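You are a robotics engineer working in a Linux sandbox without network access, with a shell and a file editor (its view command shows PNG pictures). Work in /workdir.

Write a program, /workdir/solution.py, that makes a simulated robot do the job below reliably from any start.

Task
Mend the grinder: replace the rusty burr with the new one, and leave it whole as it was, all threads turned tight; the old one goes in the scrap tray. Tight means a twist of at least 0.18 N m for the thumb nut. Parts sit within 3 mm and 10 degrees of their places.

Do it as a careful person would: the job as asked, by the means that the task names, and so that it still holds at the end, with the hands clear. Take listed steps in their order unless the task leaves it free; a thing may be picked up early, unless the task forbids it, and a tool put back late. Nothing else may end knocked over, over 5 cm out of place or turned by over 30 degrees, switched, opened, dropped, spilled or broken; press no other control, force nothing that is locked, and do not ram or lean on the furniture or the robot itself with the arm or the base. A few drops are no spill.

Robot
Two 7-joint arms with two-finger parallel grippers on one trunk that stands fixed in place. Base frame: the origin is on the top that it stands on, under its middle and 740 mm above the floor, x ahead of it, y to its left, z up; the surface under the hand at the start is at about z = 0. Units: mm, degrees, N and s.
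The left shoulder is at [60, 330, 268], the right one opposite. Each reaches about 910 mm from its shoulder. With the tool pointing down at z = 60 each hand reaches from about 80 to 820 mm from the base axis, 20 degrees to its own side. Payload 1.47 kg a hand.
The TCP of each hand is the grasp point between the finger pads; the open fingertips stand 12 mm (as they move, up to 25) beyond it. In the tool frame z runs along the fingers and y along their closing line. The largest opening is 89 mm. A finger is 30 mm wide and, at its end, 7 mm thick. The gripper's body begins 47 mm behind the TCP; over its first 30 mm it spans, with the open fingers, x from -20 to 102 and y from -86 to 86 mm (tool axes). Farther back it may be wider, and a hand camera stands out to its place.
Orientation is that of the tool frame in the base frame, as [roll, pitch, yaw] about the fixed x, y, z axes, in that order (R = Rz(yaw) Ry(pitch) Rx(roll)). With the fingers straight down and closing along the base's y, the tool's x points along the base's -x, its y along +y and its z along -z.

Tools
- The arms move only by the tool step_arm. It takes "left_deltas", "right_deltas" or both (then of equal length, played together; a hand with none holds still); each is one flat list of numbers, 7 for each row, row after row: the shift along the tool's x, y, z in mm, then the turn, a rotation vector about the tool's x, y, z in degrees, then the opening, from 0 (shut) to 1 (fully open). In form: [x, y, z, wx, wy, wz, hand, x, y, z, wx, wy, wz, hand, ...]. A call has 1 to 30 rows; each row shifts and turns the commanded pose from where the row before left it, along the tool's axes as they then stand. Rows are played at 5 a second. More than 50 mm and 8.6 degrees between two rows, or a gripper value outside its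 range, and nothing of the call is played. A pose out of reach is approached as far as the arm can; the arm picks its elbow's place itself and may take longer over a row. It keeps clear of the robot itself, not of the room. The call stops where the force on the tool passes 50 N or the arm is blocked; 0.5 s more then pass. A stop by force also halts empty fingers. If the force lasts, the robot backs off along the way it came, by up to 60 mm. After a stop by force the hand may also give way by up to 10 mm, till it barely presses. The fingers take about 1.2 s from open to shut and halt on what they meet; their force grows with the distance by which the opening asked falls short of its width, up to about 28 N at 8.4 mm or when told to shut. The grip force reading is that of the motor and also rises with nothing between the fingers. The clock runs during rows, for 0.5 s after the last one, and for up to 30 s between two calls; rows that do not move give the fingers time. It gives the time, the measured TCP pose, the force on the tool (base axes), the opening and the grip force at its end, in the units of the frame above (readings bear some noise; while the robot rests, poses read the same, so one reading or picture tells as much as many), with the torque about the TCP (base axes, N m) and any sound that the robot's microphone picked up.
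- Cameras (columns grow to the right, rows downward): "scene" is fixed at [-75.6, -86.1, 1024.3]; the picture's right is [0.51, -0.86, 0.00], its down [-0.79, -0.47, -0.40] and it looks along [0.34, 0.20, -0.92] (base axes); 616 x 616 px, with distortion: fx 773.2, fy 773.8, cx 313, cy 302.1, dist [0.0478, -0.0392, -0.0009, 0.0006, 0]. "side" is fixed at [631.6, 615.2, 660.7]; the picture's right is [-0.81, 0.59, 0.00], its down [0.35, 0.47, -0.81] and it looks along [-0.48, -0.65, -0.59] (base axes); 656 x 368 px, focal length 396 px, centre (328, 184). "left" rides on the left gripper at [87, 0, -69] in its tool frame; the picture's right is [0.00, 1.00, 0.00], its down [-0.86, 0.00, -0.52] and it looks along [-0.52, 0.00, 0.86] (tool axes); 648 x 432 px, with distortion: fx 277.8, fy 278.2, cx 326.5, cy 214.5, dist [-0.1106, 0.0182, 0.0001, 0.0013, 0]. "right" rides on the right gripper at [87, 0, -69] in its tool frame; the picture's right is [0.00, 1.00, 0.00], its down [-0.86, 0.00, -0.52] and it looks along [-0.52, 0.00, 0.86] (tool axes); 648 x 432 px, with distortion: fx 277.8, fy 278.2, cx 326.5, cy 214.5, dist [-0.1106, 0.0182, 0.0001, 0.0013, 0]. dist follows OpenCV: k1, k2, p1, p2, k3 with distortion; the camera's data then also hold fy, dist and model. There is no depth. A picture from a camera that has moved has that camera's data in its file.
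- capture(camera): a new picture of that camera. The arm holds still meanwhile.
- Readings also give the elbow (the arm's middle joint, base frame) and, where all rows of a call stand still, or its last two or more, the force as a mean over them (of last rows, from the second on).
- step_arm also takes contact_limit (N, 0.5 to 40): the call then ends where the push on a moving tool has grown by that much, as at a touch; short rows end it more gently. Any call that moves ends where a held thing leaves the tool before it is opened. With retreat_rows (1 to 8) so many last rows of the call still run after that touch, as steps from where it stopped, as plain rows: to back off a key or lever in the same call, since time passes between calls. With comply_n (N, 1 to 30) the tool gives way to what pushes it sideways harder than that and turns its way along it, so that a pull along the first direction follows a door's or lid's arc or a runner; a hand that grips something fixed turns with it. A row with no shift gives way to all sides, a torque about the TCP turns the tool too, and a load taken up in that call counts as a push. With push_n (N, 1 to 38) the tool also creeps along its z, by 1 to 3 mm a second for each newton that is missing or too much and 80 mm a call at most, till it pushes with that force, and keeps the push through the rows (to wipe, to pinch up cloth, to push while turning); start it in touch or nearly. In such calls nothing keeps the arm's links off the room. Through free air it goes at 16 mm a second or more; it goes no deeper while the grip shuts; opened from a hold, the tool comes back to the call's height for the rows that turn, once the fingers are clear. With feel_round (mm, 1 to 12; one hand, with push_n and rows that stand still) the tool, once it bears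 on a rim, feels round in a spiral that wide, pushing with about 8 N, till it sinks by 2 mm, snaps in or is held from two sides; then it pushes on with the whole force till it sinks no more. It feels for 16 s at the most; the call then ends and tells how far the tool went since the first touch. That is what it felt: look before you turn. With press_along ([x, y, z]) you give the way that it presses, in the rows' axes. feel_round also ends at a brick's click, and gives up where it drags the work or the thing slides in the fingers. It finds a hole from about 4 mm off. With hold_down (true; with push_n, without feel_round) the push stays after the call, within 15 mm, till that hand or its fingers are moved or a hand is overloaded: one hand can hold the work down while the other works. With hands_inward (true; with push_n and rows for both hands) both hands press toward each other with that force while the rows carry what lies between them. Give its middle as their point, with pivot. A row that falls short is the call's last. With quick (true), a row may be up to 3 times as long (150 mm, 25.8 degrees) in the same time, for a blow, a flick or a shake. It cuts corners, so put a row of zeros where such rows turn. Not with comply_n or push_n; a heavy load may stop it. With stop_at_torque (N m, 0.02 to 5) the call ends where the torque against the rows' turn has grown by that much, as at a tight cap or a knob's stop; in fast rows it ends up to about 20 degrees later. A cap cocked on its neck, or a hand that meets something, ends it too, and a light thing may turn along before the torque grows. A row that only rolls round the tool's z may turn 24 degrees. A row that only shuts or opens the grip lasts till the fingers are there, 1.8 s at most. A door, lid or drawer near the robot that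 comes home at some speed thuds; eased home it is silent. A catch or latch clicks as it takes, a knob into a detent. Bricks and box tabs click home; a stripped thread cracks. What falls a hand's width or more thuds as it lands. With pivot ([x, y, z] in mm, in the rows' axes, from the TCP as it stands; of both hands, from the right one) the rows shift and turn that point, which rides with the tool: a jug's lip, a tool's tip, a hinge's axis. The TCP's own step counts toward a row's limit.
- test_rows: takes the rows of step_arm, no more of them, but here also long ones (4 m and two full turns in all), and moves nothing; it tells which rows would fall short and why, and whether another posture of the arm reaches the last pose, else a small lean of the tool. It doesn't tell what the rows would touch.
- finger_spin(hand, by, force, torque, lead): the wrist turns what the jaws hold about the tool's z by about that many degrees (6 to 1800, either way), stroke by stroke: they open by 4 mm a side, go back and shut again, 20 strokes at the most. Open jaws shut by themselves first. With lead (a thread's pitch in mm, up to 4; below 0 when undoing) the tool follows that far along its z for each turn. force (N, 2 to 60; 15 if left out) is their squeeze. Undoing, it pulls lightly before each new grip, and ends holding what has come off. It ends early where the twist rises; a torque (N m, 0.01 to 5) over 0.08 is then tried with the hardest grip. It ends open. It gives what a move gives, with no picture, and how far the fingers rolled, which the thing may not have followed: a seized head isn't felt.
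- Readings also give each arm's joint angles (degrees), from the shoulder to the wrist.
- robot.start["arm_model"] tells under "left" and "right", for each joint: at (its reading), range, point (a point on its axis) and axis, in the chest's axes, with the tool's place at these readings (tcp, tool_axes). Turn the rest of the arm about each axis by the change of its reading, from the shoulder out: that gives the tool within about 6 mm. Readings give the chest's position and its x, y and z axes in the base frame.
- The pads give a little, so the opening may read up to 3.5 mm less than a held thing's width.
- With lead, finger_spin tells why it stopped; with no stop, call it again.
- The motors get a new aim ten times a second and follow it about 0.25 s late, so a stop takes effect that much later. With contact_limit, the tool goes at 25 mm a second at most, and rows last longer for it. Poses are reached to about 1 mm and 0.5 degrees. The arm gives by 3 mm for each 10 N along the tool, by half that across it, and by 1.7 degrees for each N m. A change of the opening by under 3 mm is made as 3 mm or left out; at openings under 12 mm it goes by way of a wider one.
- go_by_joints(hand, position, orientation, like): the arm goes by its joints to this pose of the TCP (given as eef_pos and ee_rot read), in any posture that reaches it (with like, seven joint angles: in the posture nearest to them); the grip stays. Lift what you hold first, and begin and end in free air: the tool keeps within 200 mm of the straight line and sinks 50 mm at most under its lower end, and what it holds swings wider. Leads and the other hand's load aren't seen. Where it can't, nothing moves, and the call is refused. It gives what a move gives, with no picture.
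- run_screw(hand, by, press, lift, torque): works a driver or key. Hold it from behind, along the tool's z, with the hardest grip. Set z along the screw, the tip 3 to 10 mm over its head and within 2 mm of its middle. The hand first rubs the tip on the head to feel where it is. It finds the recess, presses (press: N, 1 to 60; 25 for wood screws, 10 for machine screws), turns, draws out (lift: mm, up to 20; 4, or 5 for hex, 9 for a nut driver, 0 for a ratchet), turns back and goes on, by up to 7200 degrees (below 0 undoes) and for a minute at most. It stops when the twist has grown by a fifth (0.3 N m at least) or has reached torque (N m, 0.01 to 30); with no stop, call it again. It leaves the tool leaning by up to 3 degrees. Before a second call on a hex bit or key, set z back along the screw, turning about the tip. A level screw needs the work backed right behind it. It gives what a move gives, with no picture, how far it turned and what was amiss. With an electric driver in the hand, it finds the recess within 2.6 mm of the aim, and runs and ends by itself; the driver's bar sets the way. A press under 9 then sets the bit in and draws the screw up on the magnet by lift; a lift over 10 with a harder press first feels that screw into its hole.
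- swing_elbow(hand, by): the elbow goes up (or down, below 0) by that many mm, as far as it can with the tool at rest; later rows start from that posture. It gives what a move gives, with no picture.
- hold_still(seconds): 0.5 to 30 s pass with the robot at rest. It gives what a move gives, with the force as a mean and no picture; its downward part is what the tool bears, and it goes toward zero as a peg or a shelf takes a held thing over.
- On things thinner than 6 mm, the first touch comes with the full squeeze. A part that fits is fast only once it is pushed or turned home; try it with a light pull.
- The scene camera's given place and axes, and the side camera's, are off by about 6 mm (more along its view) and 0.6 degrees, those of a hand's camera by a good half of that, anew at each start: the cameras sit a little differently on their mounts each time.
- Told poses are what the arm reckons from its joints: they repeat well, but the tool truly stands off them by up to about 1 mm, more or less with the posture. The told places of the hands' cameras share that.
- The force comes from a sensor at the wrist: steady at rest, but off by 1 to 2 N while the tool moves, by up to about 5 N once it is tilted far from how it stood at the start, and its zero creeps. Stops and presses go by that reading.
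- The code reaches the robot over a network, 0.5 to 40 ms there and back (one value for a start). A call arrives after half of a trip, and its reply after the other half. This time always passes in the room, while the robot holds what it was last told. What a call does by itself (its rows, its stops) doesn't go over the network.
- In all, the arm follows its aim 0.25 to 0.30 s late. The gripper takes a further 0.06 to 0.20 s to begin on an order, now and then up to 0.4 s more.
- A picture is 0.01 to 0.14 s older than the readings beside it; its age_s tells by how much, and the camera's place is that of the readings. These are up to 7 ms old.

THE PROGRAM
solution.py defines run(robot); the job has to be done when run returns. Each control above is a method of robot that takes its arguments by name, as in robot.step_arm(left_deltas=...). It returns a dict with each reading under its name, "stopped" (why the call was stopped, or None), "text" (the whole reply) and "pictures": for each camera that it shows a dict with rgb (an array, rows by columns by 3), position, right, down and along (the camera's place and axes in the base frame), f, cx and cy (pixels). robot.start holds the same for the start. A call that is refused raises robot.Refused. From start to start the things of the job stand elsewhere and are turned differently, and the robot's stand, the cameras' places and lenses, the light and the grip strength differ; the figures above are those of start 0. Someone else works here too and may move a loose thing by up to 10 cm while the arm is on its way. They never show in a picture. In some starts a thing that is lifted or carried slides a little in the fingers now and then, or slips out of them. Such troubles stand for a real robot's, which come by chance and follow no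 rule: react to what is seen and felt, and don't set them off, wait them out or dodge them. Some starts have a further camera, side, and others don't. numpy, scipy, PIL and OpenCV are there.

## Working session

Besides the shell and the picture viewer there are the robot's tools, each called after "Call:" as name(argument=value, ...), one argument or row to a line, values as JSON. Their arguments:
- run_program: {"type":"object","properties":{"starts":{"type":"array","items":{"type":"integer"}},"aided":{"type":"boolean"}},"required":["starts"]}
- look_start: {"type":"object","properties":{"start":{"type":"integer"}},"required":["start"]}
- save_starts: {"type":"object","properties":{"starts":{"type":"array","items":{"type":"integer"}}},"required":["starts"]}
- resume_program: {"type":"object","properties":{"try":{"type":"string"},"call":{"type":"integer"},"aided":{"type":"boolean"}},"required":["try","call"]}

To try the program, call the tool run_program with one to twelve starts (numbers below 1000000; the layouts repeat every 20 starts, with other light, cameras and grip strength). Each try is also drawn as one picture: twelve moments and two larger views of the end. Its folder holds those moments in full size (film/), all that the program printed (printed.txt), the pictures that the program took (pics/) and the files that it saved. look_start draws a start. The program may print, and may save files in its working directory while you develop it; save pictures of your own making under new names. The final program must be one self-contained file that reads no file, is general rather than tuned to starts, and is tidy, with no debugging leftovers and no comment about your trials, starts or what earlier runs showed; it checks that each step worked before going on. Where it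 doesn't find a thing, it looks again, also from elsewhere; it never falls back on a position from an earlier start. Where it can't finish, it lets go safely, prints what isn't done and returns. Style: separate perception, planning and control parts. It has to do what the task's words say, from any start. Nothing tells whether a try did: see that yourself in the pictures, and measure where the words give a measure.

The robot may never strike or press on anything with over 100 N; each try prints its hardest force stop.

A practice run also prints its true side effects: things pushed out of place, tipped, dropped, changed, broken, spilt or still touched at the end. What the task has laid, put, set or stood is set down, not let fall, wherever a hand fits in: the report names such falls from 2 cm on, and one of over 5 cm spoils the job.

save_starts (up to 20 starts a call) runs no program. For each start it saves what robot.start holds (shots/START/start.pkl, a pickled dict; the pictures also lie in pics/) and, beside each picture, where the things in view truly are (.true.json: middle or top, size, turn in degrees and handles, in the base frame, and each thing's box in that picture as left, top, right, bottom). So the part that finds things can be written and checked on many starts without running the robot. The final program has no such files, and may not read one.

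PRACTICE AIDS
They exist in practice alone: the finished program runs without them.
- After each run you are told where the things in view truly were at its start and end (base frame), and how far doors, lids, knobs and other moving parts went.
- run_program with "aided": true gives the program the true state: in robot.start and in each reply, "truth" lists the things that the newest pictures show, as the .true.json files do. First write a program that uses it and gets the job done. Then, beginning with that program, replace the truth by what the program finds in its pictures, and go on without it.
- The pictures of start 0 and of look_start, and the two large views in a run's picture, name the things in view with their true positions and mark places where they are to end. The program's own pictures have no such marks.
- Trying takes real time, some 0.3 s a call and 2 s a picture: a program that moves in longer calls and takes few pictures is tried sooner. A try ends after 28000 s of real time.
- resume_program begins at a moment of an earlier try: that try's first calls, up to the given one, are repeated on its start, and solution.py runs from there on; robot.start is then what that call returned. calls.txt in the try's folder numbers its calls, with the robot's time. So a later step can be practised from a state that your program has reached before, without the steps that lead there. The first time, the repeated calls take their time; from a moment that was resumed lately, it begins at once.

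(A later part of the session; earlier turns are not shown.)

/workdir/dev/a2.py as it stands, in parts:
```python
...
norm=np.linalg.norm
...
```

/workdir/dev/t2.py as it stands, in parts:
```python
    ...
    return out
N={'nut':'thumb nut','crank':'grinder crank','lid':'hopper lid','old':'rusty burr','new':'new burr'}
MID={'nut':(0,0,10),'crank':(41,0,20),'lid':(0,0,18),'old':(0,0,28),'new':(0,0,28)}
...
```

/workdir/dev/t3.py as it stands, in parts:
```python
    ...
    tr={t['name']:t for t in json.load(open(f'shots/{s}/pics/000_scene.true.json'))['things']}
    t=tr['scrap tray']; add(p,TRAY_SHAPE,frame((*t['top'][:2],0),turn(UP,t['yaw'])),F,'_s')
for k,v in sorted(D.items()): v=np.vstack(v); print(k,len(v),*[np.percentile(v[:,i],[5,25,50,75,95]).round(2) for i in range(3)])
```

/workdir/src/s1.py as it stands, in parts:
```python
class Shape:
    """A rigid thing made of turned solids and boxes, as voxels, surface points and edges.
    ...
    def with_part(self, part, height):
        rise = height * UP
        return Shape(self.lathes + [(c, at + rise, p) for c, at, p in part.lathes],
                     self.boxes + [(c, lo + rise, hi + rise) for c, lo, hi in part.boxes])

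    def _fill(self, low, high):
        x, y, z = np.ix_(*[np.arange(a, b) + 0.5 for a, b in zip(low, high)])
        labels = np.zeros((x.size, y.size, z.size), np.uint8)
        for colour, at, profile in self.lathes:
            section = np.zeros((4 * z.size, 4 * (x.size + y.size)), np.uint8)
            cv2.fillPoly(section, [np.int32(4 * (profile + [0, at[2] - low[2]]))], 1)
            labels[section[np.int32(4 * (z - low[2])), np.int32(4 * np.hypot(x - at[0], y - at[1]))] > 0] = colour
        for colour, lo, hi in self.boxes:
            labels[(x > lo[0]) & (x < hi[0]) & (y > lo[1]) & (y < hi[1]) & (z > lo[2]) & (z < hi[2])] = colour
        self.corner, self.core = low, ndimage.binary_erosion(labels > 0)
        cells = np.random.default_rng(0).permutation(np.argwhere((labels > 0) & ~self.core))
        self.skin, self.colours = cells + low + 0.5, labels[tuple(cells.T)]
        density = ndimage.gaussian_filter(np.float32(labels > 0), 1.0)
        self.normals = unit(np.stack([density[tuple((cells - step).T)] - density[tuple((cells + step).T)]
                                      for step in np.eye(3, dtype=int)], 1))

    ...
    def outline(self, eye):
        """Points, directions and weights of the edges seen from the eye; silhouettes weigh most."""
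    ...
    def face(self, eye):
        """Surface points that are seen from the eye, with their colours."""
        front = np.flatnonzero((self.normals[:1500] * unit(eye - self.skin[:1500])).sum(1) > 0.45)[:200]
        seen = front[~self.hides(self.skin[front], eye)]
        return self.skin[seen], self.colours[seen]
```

```bash
cd /workdir; grep -o '"name": "scrap tray"[^}]*' shots/2/pics/*.true.json; sed -i "s/t=tr\['scrap tray'\]; add(p,TRAY_SHAPE,frame((\*t\['top'\]\[:2\],0)/t=tr['scrap tray']; add(p,TRAY_SHAPE,frame((*t.get('top',t.get('centre'))[:2],0)/; s/print(s,m.round(2),.*/print(s,m.round(2),*[tab(Picture(st['pictures'][c]))[1].round(2) for c in('left','right')])/" dev/t3.py; python dev/t3.py
```

```text
shots/2/pics/000_left.true.json:"name": "scrap tray", "top": [270.0, -40.0, 4.0], "size": [128.0, 98.0], "yaw": -90.0
shots/2/pics/000_left.true.json:"name": "scrap tray", "centre": [270.0, -40.0, 14.0], "size": [140.0, 110.0, 28.0], "yaw": -90.0, "tilt": 0, "foot_top_z": [0.0, 28.0], "box": [-3, -9, 51, 59]
shots/2/pics/000_right.true.json:"name": "scrap tray", "top": [270.0, -40.0, 4.0], "size": [128.0, 98.0], "yaw": -90.0
shots/2/pics/000_right.true.json:"name": "scrap tray", "centre": [270.0, -40.0, 14.0], "size": [140.0, 110.0, 28.0], "yaw": -90.0, "tilt": 0, "foot_top_z": [0.0, 28.0], "box": [217, 44, 313, 119]
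shots/2/pics/000_scene.true.json:"name": "scrap tray", "top": [270.0, -40.0, 4.0], "size": [128.0, 98.0], "yaw": -90.0
shots/2/pics/000_scene.true.json:"name": "scrap tray", "centre": [270.0, -40.0, 14.0], "size": [140.0, 110.0, 28.0], "yaw": -90.0, "tilt": 0, "foot_top_z": [0.0, 28.0], "box": [412, 392, 517, 506]
shots/2/pics/000_side.true.json:"name": "scrap tray", "top": [270.0, -40.0, 4.0], "size": [128.0, 98.0], "yaw": -90.0
shots/2/pics/000_side.true.json:"name": "scrap tray", "centre": [270.0, -40.0, 14.0], "size": [140.0, 110.0, 28.0], "yaw": -90.0, "tilt": 0, "foot_top_z": [0.0, 28.0], "box": [392, 268, 451, 330]
014_start0 [0.17 0.31 4.68] [0.01  0.013 0.037]
017_start1 [0.18 0.3  4.97] [0.011 0.018 0.072]
017_start3 [0.18 0.31 4.82] [0.01  0.008 0.053]
021_start4 [0.17 0.27 5.01] [0.005 0.007 0.039]
021_start5 [0.19 0.29 4.89] [0.006 0.012 0.05 ]
021_start7 [0.24 0.32 4.84] [0.01  0.009 0.072]
0 [0.19 0.3  4.93] [0.19 0.31 4.84] [0.17 0.31 4.74]
1 [0.15 0.3  5.15] [0.18 0.35 5.04] [0.17 0.29 4.96]
2 [0.23 0.37 4.95] [0.21 0.33 4.65] [0.19 0.32 4.97]
3 [0.22 0.32 4.84] [0.25 0.34 4.93] [0.18 0.31 4.85]
4 [0.17 0.26 4.97] [0.21 0.29 4.93] [0.18 0.28 5.06]
5 [0.19 0.29 4.95] [0.22 0.29 4.8 ] [0.19 0.31 4.87]
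6 [0.19 0.29 4.97] [0.21 0.31 5.01] [0.16 0.26 4.95]
7 [0.21 0.31 4.91] [0.24 0.33 4.8 ] [0.17 0.28 4.85]
8 [0.21 0.28 5.05] [0.24 0.33 4.83] [0.17 0.28 4.98]
9 [0.16 0.32 4.98] [0.17 0.32 4.88] [0.19 0.33 4.96]
10 [0.18 0.32 5.04] [0.22 0.34 4.82] [0.2  0.32 5.  ]
11 [0.18 0.31 5.03] [0.23 0.34 4.89] [0.2  0.33 4.84]
12 [0.2  0.31 4.97] [0.22 0.31 4.74] [0.21 0.32 4.99]
13 [0.19 0.29 5.2 ] [0.26 0.35 4.92] [0.19 0.3  4.88]
14 [0.24 0.33 4.96] [0.21 0.31 4.91] [0.22 0.3  4.95]
15 [0.2  0.34 5.01] [0.22 0.36 4.84] [0.2  0.33 5.09]
16 [0.23 0.35 4.93] [0.21 0.37 4.95] [0.21 0.35 4.97]
17 [0.26 0.35 4.98] [0.22 0.34 5.04] [0.2  0.31 5.09]
18 [0.17 0.31 4.91] [0.22 0.33 4.81] [0.18 0.3  4.85]
19 [0.19 0.32 4.98] [0.28 0.38 4.88] [0.25 0.36 4.92]
BEECH 717 [0.2  0.3  0.35 0.38 0.43] [0.03 0.27 0.38 0.48 0.6 ] [-1.8  -1.31 -1.11 -0.74 -0.35]
BLUE 991 [-0.47 -0.35 -0.3  -0.21  0.35] [-0.8  -0.72 -0.64 -0.53 -0.03] [-1.69 -1.37 -1.   -0.81 -0.56]
BLUE_s 3829 [-0.39 -0.34 -0.29 -0.19  0.  ] [-0.78 -0.73 -0.69 -0.57 -0.03] [-1.31 -0.98 -0.85 -0.76 -0.34]
BRASS 1999 [0.09 0.21 0.26 0.3  0.38] [0.43 0.64 0.79 0.97 1.32] [-0.94 -0.7  -0.59 -0.43 -0.14]
COPPER 2561 [0.03 0.35 0.43 0.51 0.58] [0.02 0.24 0.36 0.5  0.82] [-0.92 -0.64 -0.46 -0.3   0.36]
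HOLE 269 [-0.15 -0.08 -0.    0.26  0.41] [-0.28 -0.22 -0.16 -0.04  0.77] [-2.69 -2.46 -2.03 -1.35 -0.72]
IRON 1301 [-0.16 -0.08 -0.03  0.01  0.09] [-0.29 -0.22 -0.15 -0.09  0.02] [-1.6  -1.34 -1.2  -1.03 -0.6 ]
RUST 933 [0.31 0.36 0.41 0.45 0.49] [-0.1  -0.01  0.05  0.1   0.18] [-1.96 -1.69 -1.46 -1.15 -1.  ]
STEEL 1119 [-0.12 -0.02 -0.01  0.01  0.04] [-0.23 -0.08 -0.04 -0.01  0.05] [-0.47 -0.33 -0.24 -0.05  0.06]
TABLE 3300 [-0.08 -0.02  0.01  0.02  0.07] [-0.16 -0.04 -0.    0.03  0.09] [-1.01 -0.16 -0.07 -0.02  0.07]
WALNUT 861 [0.21 0.34 0.39 0.45 0.56] [0.02 0.22 0.34 0.46 0.62] [-1.54 -1.23 -1.   -0.83 -0.45]
```

```bash
cd /workdir; cat > src/g1.py <<'E'
"""Mends a hand coffee grinder: swaps the rusty burr for the new one and closes it up again.

The file has five parts: geometry, what is known of the things, perception, planning and control.
Lengths are in mm, angles in degrees, and poses are 4 x 4 matrices in the base frame.
"""
import math
import re
from dataclasses import dataclass
from functools import cached_property, lru_cache
from itertools import islice, product

import cv2
import numpy as np
from numpy.linalg import inv, norm
from scipy import ndimage
from scipy.spatial.transform import Rotation

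# ---------------------------------------------------------------------------- geometry

AHEAD, LEFT, UP = np.eye(3)


def wrap(angle, period=360.0):
    return (angle + period / 2) % period - period / 2


def heading(angle):
    return np.array([math.cos(math.radians(angle)), math.sin(math.radians(angle)), 0.0])


def bearing(vector):
    return math.degrees(math.atan2(vector[1], vector[0]))


def unit(vectors):
    return vectors / np.maximum(norm(vectors, axis=-1, keepdims=True), 1e-9)


def turn(axis, angle):
    return Rotation.from_rotvec(np.asarray(axis, float) * angle, degrees=True).as_matrix()


def frame(at=(0, 0, 0), axes=np.eye(3)):
    pose = np.eye(4)
    pose[:3, :3], pose[:3, 3] = axes, at
    return pose


def apply(pose, points):
    return points @ pose[:3, :3].T + pose[:3, 3]


def shifted(pose, by):
    return frame(by) @ pose


def nudge(step):
    """The motion of a shift and a rotation vector, given as six numbers."""
    return frame(step[:3], turn(step[3:], 1.0))


def tilt_of(pose):
    return math.degrees(math.acos(np.clip(pose[2, 2], -1, 1)))


def gap(a, b):
    """The level distance between two poses."""
    return norm(a[:2, 3] - b[:2, 3])


def grid(*ranges):
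    return np.stack(np.meshgrid(*ranges, indexing='ij'), -1).astype(float)


E
python - <<'E'
s=open('/workdir/src/s1.py').read()
s+='''
    @lru_cache(maxsize=None)
    def template(self, direction):
        """A sparse outline and face, as seen from a whole-numbered direction."""
        eye = self.middle + 400 * unit(np.array(direction, float))
        outline, (points, colours) = self.outline(eye), self.face(eye)
        some = np.random.default_rng(0).permutation(len(outline[0]))[:60]
        few = np.concatenate([np.flatnonzero(colours == c)[:14] for c in set(colours)])
        return [a[some] for a in outline], (points[few], colours[few])
'''
open('/workdir/src/s1.py','w').write(s)
E
cat > src/m1.py <<'E'


# ---------------------------------------------------------------------------- the things

# Mean and spread of log red/green, log green/blue and log green, relative to the table's wood.
COLOURS = np.array([
    [(0.00, 0.00, -0.20), (0.04, 0.06, 0.35)],
    [(0.26, 0.80, -0.50), (0.09, 0.24, 0.50)],
    [(0.42, 0.36, -0.40), (0.12, 0.22, 0.45)],
    [(-0.03, -0.15, -1.25), (0.09, 0.11, 0.35)],
    [(0.40, 0.33, -1.00), (0.09, 0.18, 0.35)],
    [(0.35, 0.38, -0.90), (0.08, 0.15, 0.45)],
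    [(0.41, 0.05, -1.40), (0.08, 0.10, 0.40)],
    [(-0.06, -0.12, -0.15), (0.07, 0.10, 0.35)],
    [(0.10, -0.10, -2.00), (0.25, 0.40, 0.55)],
    [(-0.30, -0.67, -0.95), (0.12, 0.14, 0.40)]], np.float32)
TABLE, BRASS, COPPER, IRON, WALNUT, BEECH, RUST, STEEL, HOLE, BLUE = range(len(COLOURS))
TABLE_COLOUR = (0.21, 0.32, 4.9)


@dataclass(eq=False)
class Part:
    name: str
    shape: Shape
    rests: tuple = ()  # roll and pitch of the ways it can lie, besides standing upright
    period: int = 0  # the turn after which it looks the same when upright; 0 if it is round
    seat: float = 0  # the height of its foot in the grinder
    grip: float = 0  # the height of the TCP above its foot in the working grasp
    width: float = 0  # between the fingers


def round_hole(radius, height):
    return HOLE, (0, 0, height), [(0, -0.6), (radius, -0.6), (radius, 0.6), (0, 0.6)]


def square_hole(height):
    return HOLE, (-4, -4, height - 0.6), (4, 4, height + 0.6)


def burr(name, colour):
    profile = [(0, 0), (16.5, 0), (9.9, 22.4), (8.75, 22.4), (8.75, 56), (0, 56)]
    shape = Shape([(colour, (0, 0, 0), profile)], [square_hole(0), square_hole(56)])
    return Part(name, shape, rests=((0, 98),), period=90, seat=66, grip=68, width=17.3)


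OLD_BURR, NEW_BURR = burr('rusty burr', RUST), burr('new burr', STEEL)
NUT = Part('thumb nut', Shape(
    [(BRASS, (0, 0, 0), [(0, 0), (13.5, 0), (13.5, 13), (8.1, 13), (7, 17.3), (0, 20)]), round_hole(3, 0)]),
    rests=((0, 90), (0, 153)), seat=164, grip=27, width=27)
CRANK = Part('crank', Shape(
    [(IRON, (0, 0, 0), [(0, 0), (11, 0), (11, 14), (0, 14)]),
     (BEECH, (79, 0, 0), [(0, 3), (5.5, 3), (11.5, 21), (12.3, 33), (5.5, 40), (0, 40)])],
    [(IRON, (5, -6.5, 0), (86.5, 6.5, 3)), square_hole(14)]),
    rests=((85, 0), (-85, 0), (152, -14), (-152, -14)), period=360, seat=150, grip=27, width=22)
LID = Part('lid', Shape(
    [(COPPER, (0, 0, 0), [(0, 16.5), (12.5, 16.5), (34, 12), (42, 6.5), (42, 0), (44.5, 0), (44.5, 6.3), (50.2, 6.3),
                          (50.2, 7.7), (35.4, 16.6), (12.2, 20.3), (12.2, 36), (0, 36)]),
     (BRASS, (0, 0, 0), [(0, 34), (12.2, 34), (12.2, 36), (0, 36)]), round_hole(5.8, 17), round_hole(5.8, 36)]),
    rests=((0, 143), (0, 180)), seat=114, grip=46, width=25)
TRAY = Part('scrap tray', Shape(boxes=[
    (BLUE, (-66, -51, 0), (66, 51, 4)), (BLUE, (-70, -55, 0), (-65, 55, 28)), (BLUE, (65, -55, 0), (70, 55, 28)),
    (BLUE, (-70, -55, 0), (70, -50, 28)), (BLUE, (-70, 50, 0), (70, 55, 28))]), period=180)
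BODY = Part('grinder', Shape(
    [(COPPER, (0, 0, 0), [(21, 84), (27, 84), (46, 104), (49.7, 120), (46.3, 120), (44, 104), (21, 89), (21, 84)]),
     (BRASS, (0, -68, 30), [(0, -7), (7, -3), (7, 3), (0, 7)]),
     (STEEL, (0, 0, 0), [(0, 84), (3.5, 84), (3.5, 174), (0, 174)])],
    [(WALNUT, (-60.5, -60.5, 0), (60.5, 60.5, 6.5)), (WALNUT, (-52, -52, 6.5), (52, 52, 76)),
     (WALNUT, (-58.7, -58.7, 76), (58.7, 58.7, 83.6)),
     (IRON, (60, -11.5, 0), (82.7, 11.5, 3)), (IRON, (-82.7, -11.5, 0), (-60, 11.5, 3))]), period=360)
SPINDLE_TIP = 174


@lru_cache(maxsize=None)
def grinder_with(parts):
    shape = BODY.shape
    for part in parts:
        shape = shape.with_part(part.shape, part.seat)
    return Part('grinder', shape, period=360)


def finger_boxes(opening):
    """Boxes round both fingers and their links, in the tool frame."""
    half = opening / 2
    boxes = [((-10, half, 12), (10, half + 8, FINGERTIP)), ((-15, half, -8), (15, half + 12, 12)),
             ((-16, half, -25), (16, half + 24, -8)), ((-20, half, -47), (20, half + 42, -25))]
    return [(np.multiply(lo, (1, side, 1)), np.multiply(hi, (1, side, 1))) for lo, hi in boxes for side in (1, -1)]


FINGERTIP = 24.5
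E
sed -i 's/labels = np.zeros((x.size, y.size, z.size), np.uint8)/labels = np.zeros((x.size, y.size, z.size), np.uint8)/' src/s1.py
cat > src/p1.py <<'E'


# ---------------------------------------------------------------------------- perception

def sample(image, pixels):
    return cv2.remap(image, np.float32(pixels), None, cv2.INTER_LINEAR)


def swell(image, radius):
    size = 2 * max(1, round(radius)) + 1
    return cv2.dilate(image, cv2.getStructuringElement(cv2.MORPH_ELLIPSE, (size, size)))


class Mount:
    """How a camera truly sits, relative to the place that is told for it."""

    def __init__(self, slack):
        self.pose, self.slack = np.eye(4), slack


class Picture:
    def __init__(self, shot, mount, tool=None, opening=0):
        self.rgb, self.mount = shot['rgb'], mount
        self.told = frame(shot['position'], np.column_stack([shot['right'], shot['down'], shot['along']]))
        self.focal = np.float32([shot['f'], shot.get('fy', shot['f'])])
        self.centre, self.lens = np.float32([shot['cx'], shot['cy']]), shot.get('dist', [0] * 5)
        self.tone = cv2.GaussianBlur(np.log(np.float32(self.rgb) + 15), (0, 0), 0.7)
        self.fingers = np.zeros(self.rgb.shape[:2], np.uint8)
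        for lo, hi in finger_boxes(opening) if tool is not None else ():
            corners = self.project(apply(tool, np.array(list(product(*zip(lo, hi))))))
            cv2.fillConvexPoly(self.fingers, cv2.convexHull(np.int32(corners)), 1)
        self.fingers = swell(self.fingers, 8)

    @property
    def eye(self):
        return (self.told @ self.mount.pose)[:3, 3]

    def scale(self, point):
        """Pixels to a mm at that point."""
        return self.focal[0] / norm(point - self.eye)

    def project(self, points, mount=None):
        to_camera = inv(self.told @ (self.mount.pose if mount is None else mount))
        seen = apply(to_camera.astype(points.dtype), points)
        depth = np.maximum(seen[..., 2], 1)
        x, y = seen[..., 0] / depth, seen[..., 1] / depth
        k1, k2, p1, p2, k3 = map(float, self.lens)
        r = np.minimum(x * x + y * y, 9)
        stretch = 1 + r * (k1 + r * (k2 + r * k3)) + 2 * (p1 * y + p2 * x)
        return np.stack([x * stretch + p2 * r, y * stretch + p1 * r], -1) * self.focal + self.centre

    def read(self, layers, pixels, layer=0):
        """The layers' values at the pixels; outside the picture they read as on its border."""
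        rows, columns = self.fingers.shape
        u, v = np.clip(pixels[..., 0] + 0.5, 0, columns - 1), np.clip(pixels[..., 1] + 0.5, 0, rows - 1)
        return layers.ravel()[(np.int32(layer) * rows + np.int32(v)) * columns + np.int32(u)]

    def covered(self, things):
        """The pixels taken up by these things, given as pairs of part and pose."""
        mask = np.zeros_like(self.fingers)
        for part, pose in things:
            dots = np.int32(self.project(apply(pose, part.shape.skin)) + 0.5)
            dots = dots[((dots >= 0) & (dots < mask.shape[::-1])).all(1)]
            own = np.zeros_like(mask)
            own[dots[:, 1], dots[:, 0]] = 1
            mask |= swell(own, 1 + 1.5 * self.scale(apply(pose, part.shape.middle)))
        return mask

    def hidden(self, things=()):
        mask = self.covered(things) | self.fingers
        mask[:3] = mask[-3:] = mask[:, :3] = mask[:, -3:] = 1
        return mask > 0

    @cached_property
    def likeness(self):
        """For each known colour, how much each pixel looks like it."""
        red, green, blue = cv2.split(np.log(np.float32(cv2.GaussianBlur(self.rgb, (0, 0), 0.8)) + 8))
        hues = np.dstack([red - green, green - blue, green])
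        some, table = hues[::3, ::3].reshape(-1, 3), np.float32(TABLE_COLOUR)
        for width in (1.6, 1.0, 0.7):
            near = some[(abs(some - table) < width * np.array([0.1, 0.14, 0.5])).all(1)]
            table = np.median(near, 0) if len(near) > 200 else table
        return np.stack([1 / (1 + ((((hues - table - mean) / spread) ** 2).sum(2) / 7) ** 3) for mean, spread in COLOURS])

    @cached_property
    def contours(self):
        """For eight directions across an edge, how clearly each pixel lies on such an edge."""
        down, right = np.gradient(self.tone, axis=(0, 1))
        slopes = np.stack([norm(float(x) * right + float(y) * down, axis=2) for x, y, _ in map(heading, np.arange(8) * 22.5)])
        excess = np.maximum(slopes - 1.5 * np.roll(slopes, 4, axis=0), 0) ** 2
        return excess / (excess + 0.03 ** 2)

    def across(self, points, tangents):
        """The pixels of edge points, and the directions across the edges there."""
        pixels = self.project(points)
        along = unit(self.project(points + tangents / 4) - pixels)
        return pixels, np.c_[-along[:, 1], along[:, 0]]


class Evidence:
    """Rates poses of a shape by the edges and colours of one picture, with a tolerance in pixels."""

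    UNSEEN = 0.25

    def __init__(self, picture, hidden, tolerance):
        self.picture = picture
        self.contours = np.stack([np.where(hidden, self.UNSEEN, swell(c * ~hidden, tolerance)) for c in picture.contours])
        self.likeness = np.where(hidden, self.UNSEEN, picture.likeness)

    def rate(self, outline, face, pose, shifts=np.zeros((1, 3))):
        """A figure from 0 to 1 for each shift of the pose."""
        (points, tangents, weights), (skin, colours), picture = outline, face, self.picture
        _, across = picture.across(apply(pose, points), tangents @ pose[:3, :3].T)
        direction = np.round(np.degrees(np.arctan2(across[:, 1], across[:, 0])) / 22.5) % 8
        pixels = picture.project(np.float32(apply(pose, np.vstack([points, skin]))) + np.float32(shifts[:, None]))
        edges = picture.read(self.contours, pixels[:, :len(points)], direction) @ weights / weights.sum()
        alike = picture.read(self.likeness, pixels[:, len(points):], colours)
        kinds, counts = np.unique(colours, return_counts=True)
        shares = np.minimum(counts, 5) / np.minimum(counts, 5).sum()
        return edges * np.prod([(0.05 + alike[:, colours == c].mean(1)) ** s for c, s in zip(kinds, shares)], 0) / 1.05

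    def judge(self, shape, pose):
        eye = apply(inv(pose), self.picture.eye)
        return float(self.rate(shape.outline(eye), shape.face(eye), pose)[0])


def match_edges(picture, hidden, shape, pose, reach):
    """For the shape's outline: points, the nearest edge pixels within reach, directions across, weights."""
    points, tangents, weights = shape.outline(apply(inv(pose), picture.eye))
    pixels, across = picture.across(apply(pose, points), tangents @ pose[:3, :3].T)
    steps = np.arange(-2.5 * reach - 1.5, 2.5 * reach + 1.6, 0.5)
    profile = sample(picture.tone, pixels[:, None] + steps[:, None] * across[:, None])
    slope = norm(profile[:, 2:] - profile[:, :-2], axis=2)
    before, here, after, steps = slope[:, :-2], slope[:, 1:-1], slope[:, 2:], steps[2:-2]
    merit = ((here >= after) & (here > before)) * np.sqrt(here) * np.exp(-steps ** 2 / (2 * reach ** 2))
    best = np.arange(len(points)), merit.argmax(1)
    bend = np.minimum(before[best] - 2 * here[best] + after[best], -1e-6)
    found = pixels + (steps[best[1]] + np.clip((before[best] - after[best]) / (4 * bend), -1, 1))[:, None] * across
    clarity = (merit[best] > 0) * here[best] ** 2 / (here[best] ** 2 + 0.1 ** 2)
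    return points, found, across, weights * clarity * ~picture.read(hidden, found) * ~picture.read(hidden, pixels)


def fit(shape, pose, views, slack, start=4.0, mount=None):
    """Moves the pose till the shape's outline lies on the edges of the views (pairs of picture and hidden pixels).

    slack is how far it may be off along and about the base axes, start how far (mm) edges are sought at first.
    With a mount, that is corrected too.
    """
    prior = np.r_[slack, mount.slack if mount else []] ** -2.0
    moved = np.zeros(len(prior))
    for share in (1, 0.75, 0.5, 0.35, 0.25, 0.15, 0.1):
        middle = frame(apply(pose, shape.middle))
        reaches = [max(1.0, share * start * picture.scale(middle[:3, 3])) for picture, _ in views]
        matches = [match_edges(*view, shape, pose, reach) for view, reach in zip(views, reaches)]

        def misses(step):
            trial = middle @ nudge(step[:6]) @ inv(middle) @ pose
            seat = mount.pose @ nudge(step[6:]) if mount else None
            return np.concatenate([((picture.project(apply(trial, points), seat) - found) * across).sum(1) / reach
                                   for (picture, _), (points, found, across, _), reach in zip(views, matches, reaches)])

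        step = np.zeros(len(prior))
        miss = misses(step)
        slopes = np.array([(misses(0.01 * e) - miss) / 0.01 for e in np.eye(len(prior))]).T
        for _ in range(4):
            weights = np.concatenate([m[3] for m in matches]) / (1 + 4 * (miss + slopes @ step) ** 2) / 2
            step = -np.linalg.solve(slopes.T @ (weights[:, None] * slopes) + np.diag(prior),
                                    slopes.T @ (weights * miss) + prior * moved)
        moved += step
        pose = middle @ nudge(step[:6]) @ inv(middle) @ pose
        if mount:
            mount.pose = mount.pose @ nudge(step[6:])
    return pose


def resting_poses(part, upright_only=False):
    """The ways that the part can rest on the table with its middle over the origin, at all yaws."""
    shape, poses = part.shape, []
    for roll, pitch in ((0, 0),) + (() if upright_only else part.rests):
        axes = turn(LEFT, pitch) @ turn(AHEAD, roll)
        rest = frame(-axes @ shape.middle, axes)
        rest[2, 3] -= apply(rest, shape.skin)[:, 2].min() - 0.5
        period = part.period if pitch % 180 == 0 == roll else 360
        step = min(20, max(7.5, 900 / shape.size))
        poses += [frame(axes=turn(UP, yaw)) @ rest for yaw in np.arange(0, period or 1, step)]
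    return poses


def search(part, picture, hidden, places, poses):
    """The likeliest poses of the part with its middle over one of the places, as (rating, pose), best first."""
    shape, found = part.shape, []
    height = apply(poses[0], shape.middle)
    scale = picture.scale(places.mean(0) + height) if len(places) else 1
    rarest = min(set(shape.colours), key=lambda c: (picture.likeness[c] > 0.5).sum() if (shape.colours == c).mean() > 0.1 else 1e9)
    near = swell(np.uint8((picture.likeness[rarest] > 0.5) & ~hidden), 0.3 * shape.size * scale)
    places = places[picture.read(near, picture.project(places + height)) > 0]
    evidence = Evidence(picture, hidden, (1.5 + shape.size / 100) * scale)
    tiles = np.round((places - places[:1]) / (0.3 * picture.eye[2]))
    for tile in np.unique(tiles, axis=0):
        spots = places[(tiles == tile).all(1)]
        centre = spots.mean(0)
        for pose in (shifted(p, centre) for p in poses):
            direction = np.round(4 * unit(apply(inv(pose), picture.eye) - shape.middle))
            ratings = evidence.rate(*shape.template(tuple(direction)), pose, spots - centre)
            found.append((ratings.max(), shifted(pose, spots[ratings.argmax()] - centre)))
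    distinct = []
    for _, pose in sorted(found, key=lambda f: -f[0]):
        if len(distinct) < 6 and not any(same_pose(part, pose, other, 12, 25) for other in distinct):
            distinct.append(pose)
    fitted = [fit(shape, pose, [(picture, hidden)], rest_slack(part, pose)) for pose in distinct]
    evidence = Evidence(picture, hidden, 1)
    return sorted(((evidence.judge(shape, pose), pose) for pose in fitted), key=lambda f: -f[0])


def same_pose(part, a, b, distance, angle):
    apart = norm(apply(a, part.shape.middle) - apply(b, part.shape.middle))
    axes = (0, 2) if part.period == 360 else (2,)
    return apart < distance and all(a[:3, k] @ b[:3, k] > math.cos(math.radians(angle)) for k in axes)


def rest_slack(part, pose):
    if tilt_of(pose) < 1:
        return 8, 8, 0.05, 0.01, 0.01, 15 if part.period else 0.01
    return 8, 8, 1, 4, 4, 15
E
cat > dev/lib.py <<'E'
import os
for _f in os.environ.get('SRC','g1 s1 m1 p1').split(): exec(compile(open('/workdir/src/%s.py'%_f).read(),_f,'exec'))
import pickle,glob,json,time,sys
from PIL import Image
PARTS={'nut':NUT,'crank':CRANK,'lid':LID,'old':OLD_BURR,'new':NEW_BURR,'tray':TRAY}
N={'nut':'thumb nut','crank':'grinder crank','lid':'hopper lid','old':'rusty burr','new':'new burr','tray':'scrap tray'}
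def load(f,mounts=None):
    r=pickle.load(open(f,'rb')); k,p=list(r['pictures'].items())[0]; m=(mounts if mounts is not None else {}).setdefault(k,Mount((3,3,6,.3,.3,.3) if k!='scene' else (5,5,10,.6,.6,.6)))
    h=r.get('hand'); P=Picture(p,m,frame(h[1],h[2]),h[3]) if h and h[0]==k else Picture(p,m); P.rep=r; P.cam=k; P.name=f; return P
def overlay(pic,items,size=300,pad=1.3,text=''):
    uvs=[];ws=[]
    for shape,pose in items:
        P,T,W=shape.outline(apply(inv(pose),pic.eye)); uvs.append(pic.project(apply(pose,P))); ws.append(W)
    uv=np.vstack(uvs); W=np.concatenate(ws); c=(uv.max(0)+uv.min(0))/2; h=min((uv.max(0)-uv.min(0)).max()/2*pad+3,400); k=size/2/h
    A=np.array([[k,0,size/2-k*c[0]],[0,k,size/2-k*c[1]]],float); im=cv2.warpAffine(pic.rgb,A,(size,size),flags=cv2.INTER_CUBIC); im=np.uint8(255*(im/255.)**.8)
    for q,w in zip(uv*k+A[:,2],W): cv2.circle(im,tuple(np.int32(q*16).tolist()),14,(0,255,0) if w==1 else (0,200,255),-1,cv2.LINE_AA,4)
    cv2.putText(im,getattr(pic,'name','')[9:-4]+' '+text,(3,12),0,.4,(255,255,0),1); return im
def sheet(ims,cols,out):
    ims=list(ims)+[np.zeros_like(ims[0])]*(-len(ims)%cols); Image.fromarray(np.vstack([np.hstack(ims[i:i+cols]) for i in range(0,len(ims),cols)])).save(out)
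E
cat > dev/t4.py <<'E'
exec(open('/workdir/dev/lib.py').read())
ims=[]
for f in ['runs/021_start7/05_cal.pkl','runs/021_start7/22_picked_new.pkl','runs/021_start7/26_hover_lid.pkl','runs/021_start7/02_parked.pkl']:
    p=load(f); im=p.rgb.copy(); im[p.fingers>0]//=2; im[p.fingers>0]+=np.uint8([0,100,0]); ims.append(im); 
    ims.append(np.uint8(255*np.dstack([p.likeness[TABLE],p.likeness[STEEL],p.likeness[IRON]]))); ims.append(np.uint8(255*np.dstack([p.contours.max(0)]*3)))
sheet([cv2.resize(i,None,fx=.8,fy=.8) for i in ims],3,'tmp/a.png')
E
time python dev/t4.py
```

```text
real	0m2.424s
user	0m2.250s
sys	0m0.156s
```

View /workdir/tmp/a.png

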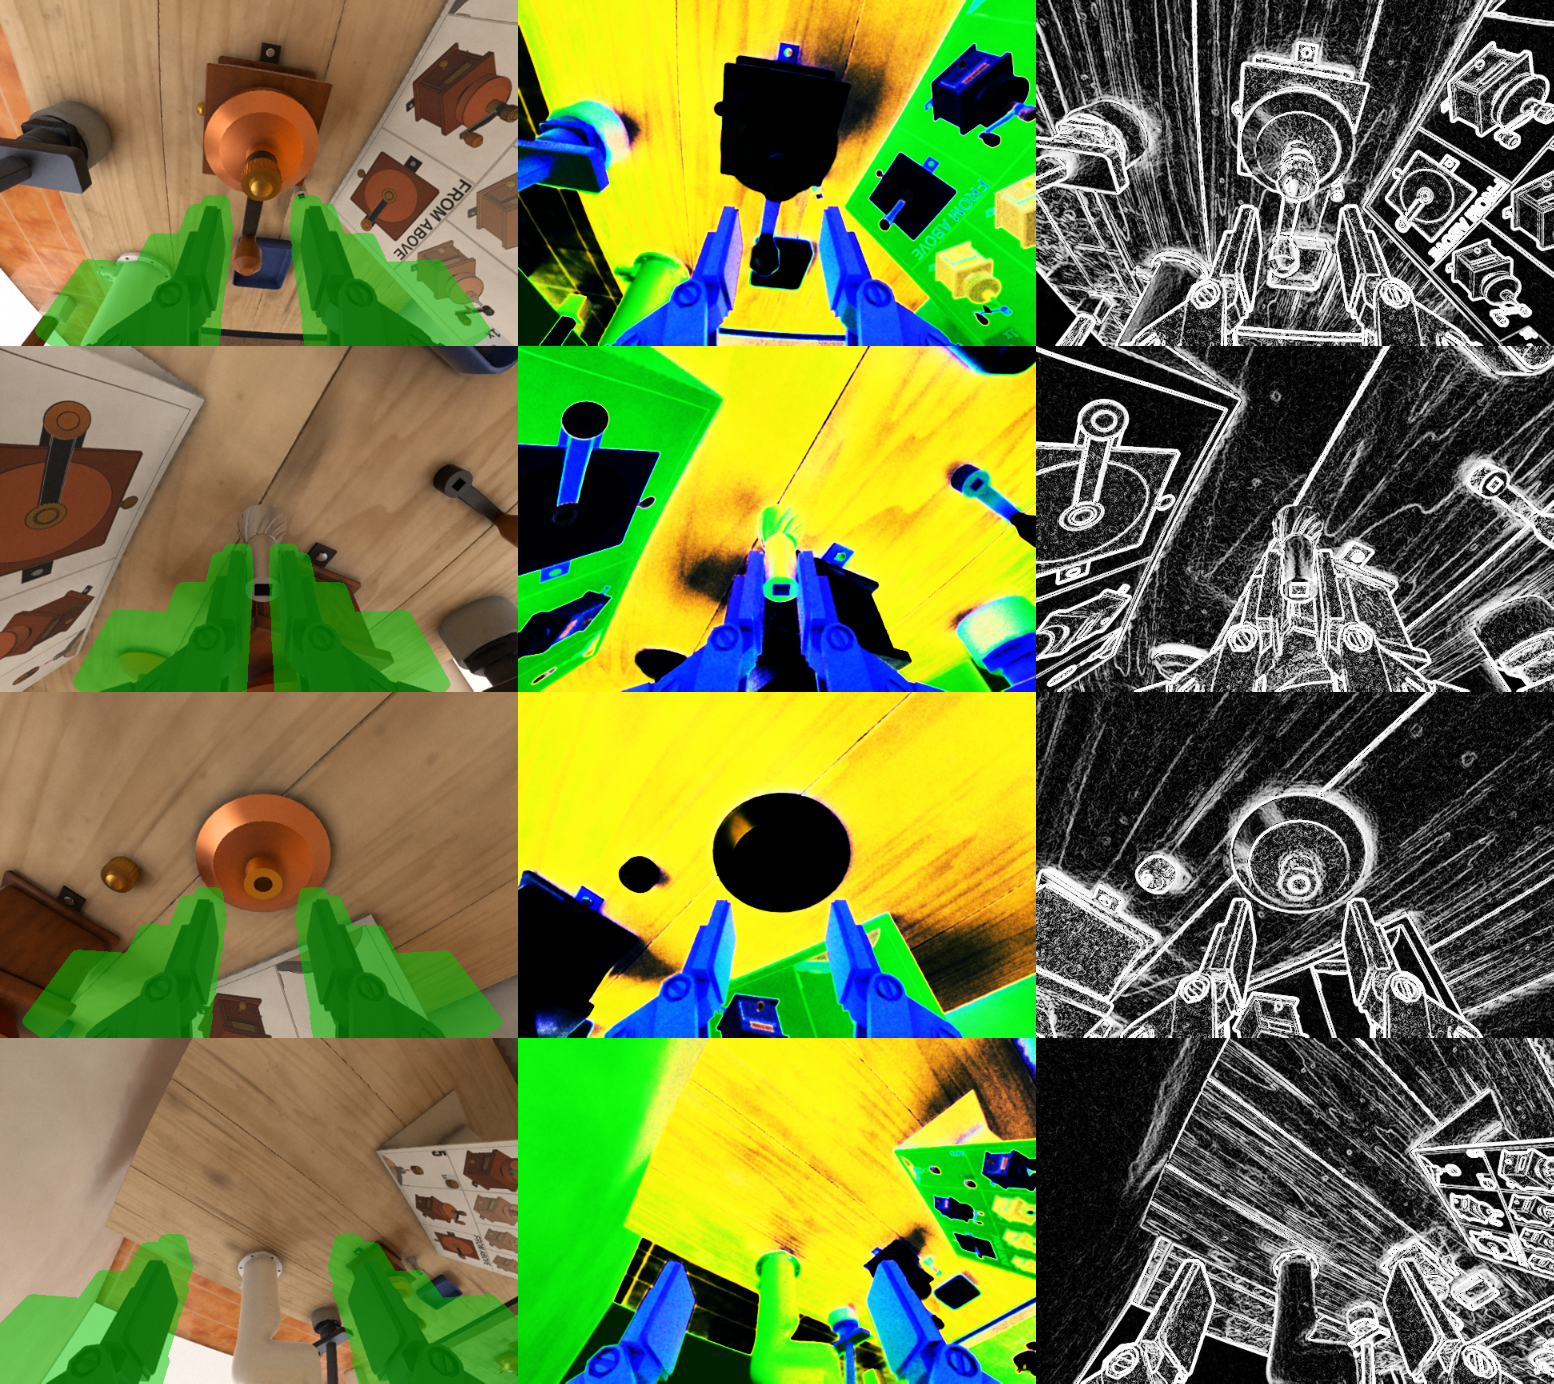

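```bash
cd /workdir; python - <<'E'
s=open('src/m1.py').read()
s=s.replace("((-16, half, -25), (16, half + 24, -8)), ((-20, half, -47), (20, half + 42, -25))]","((-15, half, -25), (15, half + 20, -8)), ((-15, half, -47), (15, half + 32, -25))]")
s=s.replace("[(0.00, 0.00, -0.20), (0.04, 0.06, 0.35)]","[(0.02, 0.01, -0.25), (0.055, 0.06, 0.38)]")
open('src/m1.py','w').write(s)
E
cat >> dev/lib.py <<'E'
def true_pose(t,k): R=turn(UP,t['yaw']); return frame(np.array(t['centre'])-R@PARTS[k].shape.middle*[1,1,1],R) if k!='tray' else frame((*t['top'][:2],0),R)
def calib(d):
    M={}; cal=[load(f,M) for f in sorted(glob.glob(d+'/*cal.pkl'))]; G0=frame((*cal[0].rep['all']['thumb nut']['centre'][:2],0),turn(UP,-90)); W=grinder_with((LID,CRANK,NUT))
    V=[(p,p.hidden()) for p in cal]; G=fit(W.shape,shifted(G0,[4,-4,0]),V,(10,10,.01,.01,.01,5),10,cal[0].mount); G=fit(W.shape,G,V,(3,3,.01,.01,.01,2),3,cal[0].mount)
    sc=load(glob.glob(d+'/01_scene.pkl')[0],M); g=fit(W.shape,G,[(sc,sc.hidden())],[.01]*6,14,sc.mount)
    return M,G,G0
E
cat > dev/t5.py <<'E'
exec(open('/workdir/dev/lib.py').read())
ims=[]
for d in sys.argv[1:]:
    t0=time.time(); M,G,G0=calib(d); print(d,'G err',(G-G0)[:2,3].round(2),round(bearing(G[:,0])+90,2),'%.1fs'%(time.time()-t0))
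    fs=sorted(glob.glob(d+'/*lost*.pkl'))
    for i,f in enumerate(fs):
        k=next((g[:-4].split('_')[-1] for g in fs[i:] if not g.endswith('lost.pkl')),None)
        if not k: continue
        p=load(f,M); t=p.rep['all'][N[k]]; tt=load([g for g in fs if g.endswith(k+'.pkl')][0]).rep['all'][N[k]]; c=np.array(tt['centre'],float)
        if c[2]>50: continue
        things=[(grinder_with((LID,) if k in('nut','crank') else ()),G),(TRAY,true_pose(p.rep['all']['scrap tray'],'tray'))]
        places=grid(np.arange(40,440,4),np.arange(-300,420,4),[0]).reshape(-1,3); places=places[norm(places[:,:2]-c[:2],axis=1)<200]
        t0=time.time(); R=search(PARTS[k],p,p.hidden(things),places,resting_poses(PARTS[k])); dt=time.time()-t0
        e=[norm(apply(P,PARTS[k].shape.middle)-c) for s,P in R]
        print(f[9:-4],p.cam[0],k,'t%d'%tt['tilt'],' '.join('%.2f/%.0f/t%.0f'%(s,x,tilt_of(P)) for (s,P),x in list(zip(R,e))[:3]),'| false %.2f'%max([s for (s,P),x in zip(R,e) if x>25]+[0]),'%.1fs'%dt)
        if R: ims.append(overlay(p,[(PARTS[k].shape,R[0][1])],200,text='%.2f'%R[0][0]))
sheet(ims,10,'tmp/a.png')
E
time python dev/t5.py runs/023_start8 runs/023_start10 runs/023_start13
```

```text
runs/023_start8 G err [-0.58  0.37] 0.19 1.3s
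start8/08_lost l nut t0 0.86/1/t0 0.64/5/t86 0.63/4/t91 | false 0.00 0.3s
start8/09_lost s nut t0 0.50/202/t89 0.45/196/t92 0.43/200/t87 | false 0.50 0.4s
start8/10_lost_nut l nut t0 0.75/3/t0 0.51/5/t89 0.51/6/t89 | false 0.00 0.3s
start8/11_lost_nut l nut t0 0.72/1/t0 0.58/6/t88 0.57/5/t90 | false 0.00 0.3s
start8/12_lost_nut l nut t0 0.89/1/t0 0.63/4/t89 0.57/7/t88 | false 0.00 0.3s
start8/13_lost l crank t76 0.82/2/t78 0.68/4/t144 0.48/7/t0 | false 0.00 2.9s
start8/14_lost s crank t76 0.35/63/t149 0.30/64/t0 0.27/85/t84 | false 0.35 1.4s
start8/15_lost_crank l crank t76 0.83/2/t80 0.44/14/t0 0.33/17/t148 | false 0.00 1.5s
start8/16_lost_crank l crank t76 0.81/2/t81 0.50/12/t0 0.46/16/t148 | false 0.00 1.7s
start8/17_lost_crank l crank t76 0.81/2/t77 0.50/9/t145 0.40/11/t0 | false 0.00 2.5s
start8/18_lost l lid t180 0.80/1/t178 0.74/1/t0 0.71/4/t140 | false 0.00 1.1s
start8/19_lost s lid t180 0.15/198/t144 0.14/111/t141 0.13/158/t142 | false 0.15 0.7s
start8/20_lost_lid l lid t180 0.66/4/t138 0.63/2/t177 0.61/4/t146 | false 0.00 0.9s
start8/21_lost_lid l lid t180 0.51/3/t136 0.44/8/t177 0.43/7/t147 | false 0.00 1.2s
start8/22_lost_lid l lid t180 0.58/5/t178 0.54/4/t148 0.51/7/t144 | false 0.00 1.2s
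start8/23_lost l old t98 0.11/195/t0 0.10/193/t0 0.07/193/t101 | false 0.11 0.2s
start8/24_lost s old t98 0.85/14/t97 0.39/14/t95 0.36/14/t96 | false 0.00 0.3s
start8/25_lost_old l old t98 0.70/1/t95 0.38/2/t97 0.32/26/t0 | false 0.32 0.3s
start8/26_lost_old l old t98 0.72/1/t97 0.32/23/t99 0.30/3/t101 | false 0.22 0.4s
start8/27_lost_old l old t98 0.81/2/t99 0.41/8/t97 0.38/16/t0 | false 0.29 0.4s
start8/31_lost l new t98 0.77/2/t99 0.44/151/t95 0.38/21/t0 | false 0.44 1.0s
start8/32_lost s new t98 0.48/127/t99 0.48/170/t92 0.44/135/t96 | false 0.48 0.9s
start8/33_lost_new l new t98 0.60/2/t95 0.46/161/t101 0.45/29/t97 | false 0.46 0.9s
start8/34_lost_new l new t98 0.64/3/t98 0.43/27/t100 0.40/5/t98 | false 0.43 0.9s
start8/35_lost_new l new t98 0.75/2/t99 0.45/149/t97 0.41/127/t97 | false 0.45 0.9s
runs/023_start10 G err [0.32 0.48] 0.0 0.4s
start10/08_lost l nut t0 0.88/1/t0 0.65/7/t88 0.57/5/t92 | false 0.00 0.3s
start10/09_lost s nut t0  | false 0.00 0.2s
start10/10_lost_nut l nut t0 0.82/1/t0 0.63/5/t85 0.62/5/t91 | false 0.00 0.3s
start10/11_lost_nut l nut t0 0.84/1/t0 0.65/5/t88 0.59/5/t91 | false 0.00 0.3s
start10/12_lost_nut l nut t0 0.86/1/t0 0.68/8/t88 0.62/5/t87 | false 0.00 0.3s
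start10/13_lost l crank t95 0.49/3/t87 0.44/3/t151 0.43/8/t87 | false 0.00 2.1s
start10/14_lost s crank t95 0.32/29/t149 0.25/20/t150 0.23/76/t85 | false 0.32 1.0s
start10/15_lost_crank l crank t95 0.60/2/t88 0.49/9/t0 0.36/6/t148 | false 0.29 1.9s
start10/16_lost_crank l crank t95 0.60/2/t89 0.49/10/t0 0.38/11/t147 | false 0.27 1.8s
start10/17_lost_crank l crank t95 0.73/2/t93 0.42/6/t149 0.37/9/t0 | false 0.24 1.9s
start10/18_lost l lid t143 0.55/4/t140 0.49/3/t142 0.41/6/t144 | false 0.00 0.9s
start10/19_lost s lid t143 0.56/3/t140 0.51/2/t141 0.39/7/t0 | false 0.00 0.7s
start10/20_lost_lid l lid t143 0.59/3/t141 0.50/6/t0 0.48/2/t145 | false 0.00 0.9s
start10/21_lost_lid l lid t143 0.59/2/t141 0.50/2/t145 0.49/2/t143 | false 0.00 1.0s
start10/22_lost_lid l lid t143 0.67/2/t142 0.41/4/t142 0.37/5/t179 | false 0.00 0.9s
start10/23_lost l old t0 0.64/1/t0 0.34/25/t99 0.33/160/t100 | false 0.33 0.4s
start10/24_lost s old t0 0.46/165/t95 0.43/191/t92 0.33/160/t100 | false 0.46 0.4s
start10/25_lost_old l old t0 0.84/1/t0 0.37/175/t98 0.32/25/t97 | false 0.37 0.3s
start10/26_lost_old l old t0 0.88/1/t0 0.34/23/t100 0.30/173/t0 | false 0.30 0.4s
start10/27_lost_old l old t0 0.76/1/t0 0.38/180/t0 0.37/185/t98 | false 0.38 0.4s
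start10/31_lost l new t98 0.70/1/t97 0.55/25/t98 0.41/13/t96 | false 0.55 1.0s
start10/32_lost s new t98 0.49/178/t97 0.48/186/t95 0.47/184/t99 | false 0.49 0.9s
start10/33_lost_new l new t98 0.67/1/t99 0.38/9/t97 0.36/2/t98 | false 0.31 1.1s
start10/34_lost_new l new t98 0.60/1/t99 0.39/23/t0 0.35/8/t97 | false 0.00 1.1s
start10/35_lost_new l new t98 0.70/1/t98 0.49/82/t95 0.38/23/t98 | false 0.49 1.1s
runs/023_start13 G err [ 0.04 -0.45] -0.37 0.3s
start13/08_lost l nut t90 0.88/3/t90 0.81/8/t0 0.79/2/t89 | false 0.00 0.4s
start13/09_lost s nut t90 0.75/4/t92 0.74/4/t90 0.72/3/t90 | false 0.00 0.3s
start13/10_lost_nut l nut t90 0.59/0/t92 0.59/6/t89 0.46/3/t89 | false 0.00 0.3s
start13/11_lost_nut l nut t90 0.66/6/t89 0.56/4/t0 0.55/0/t92 | false 0.00 0.4s
start13/12_lost_nut l nut t90 0.68/1/t91 0.48/6/t0 0.45/3/t94 | false 0.00 0.3s
start13/13_lost l crank t90 0.86/2/t88 0.71/2/t146 0.49/8/t0 | false 0.42 2.1s
start13/14_lost s crank t90 0.77/2/t91 0.52/10/t0 0.51/5/t147 | false 0.33 1.5s
start13/15_lost_crank l crank t90 0.86/1/t87 0.65/2/t146 0.46/8/t0 | false 0.34 2.1s
start13/16_lost_crank l crank t90 0.87/1/t87 0.63/2/t146 0.42/8/t0 | false 0.00 2.1s
start13/17_lost_crank l crank t90 0.83/1/t85 0.43/12/t0 0.41/5/t148 | false 0.00 2.0s
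start13/18_lost l lid t175 0.66/4/t177 0.66/4/t144 0.63/4/t137 | false 0.00 1.0s
start13/19_lost s lid t175 0.79/3/t179 0.75/5/t0 0.72/3/t144 | false 0.00 0.8s
start13/20_lost_lid l lid t175 0.75/0/t175 0.72/4/t139 0.67/4/t143 | false 0.00 0.9s
start13/21_lost_lid l lid t175 0.52/7/t177 0.51/7/t145 0.50/4/t142 | false 0.00 1.2s
start13/22_lost_lid l lid t175 0.47/5/t177 0.42/5/t147 0.41/3/t141 | false 0.00 1.1s
start13/23_lost l old t82 0.63/9/t94 0.53/9/t98 0.32/27/t99 | false 0.32 0.3s
start13/24_lost s old t82 0.04/188/t99 0.03/199/t100 0.03/188/t98 | false 0.04 0.3s
start13/25_lost_old l old t82 0.65/9/t95 0.43/8/t0 0.43/18/t0 | false 0.32 0.4s
start13/26_lost_old l old t82 0.74/8/t94 0.42/11/t0 0.39/17/t99 | false 0.34 0.5s
start13/27_lost_old l old t82 0.55/10/t97 0.39/8/t94 0.35/31/t97 | false 0.35 0.4s
start13/31_lost l new t98 0.85/1/t99 0.45/27/t99 0.45/3/t98 | false 0.45 0.9s
start13/32_lost s new t98 0.52/117/t95 0.49/161/t98 0.48/183/t98 | false 0.52 0.9s
start13/33_lost_new l new t98 0.86/1/t100 0.48/29/t97 0.46/22/t0 | false 0.48 0.9s
start13/34_lost_new l new t98 0.81/1/t101 0.50/29/t97 0.45/28/t97 | false 0.50 0.9s
start13/35_lost_new l new t98 0.74/1/t98 0.46/2/t97 0.45/74/t98 | false 0.45 0.9s
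real	1m11.880s
user	1m18.530s
sys	0m1.071s
```

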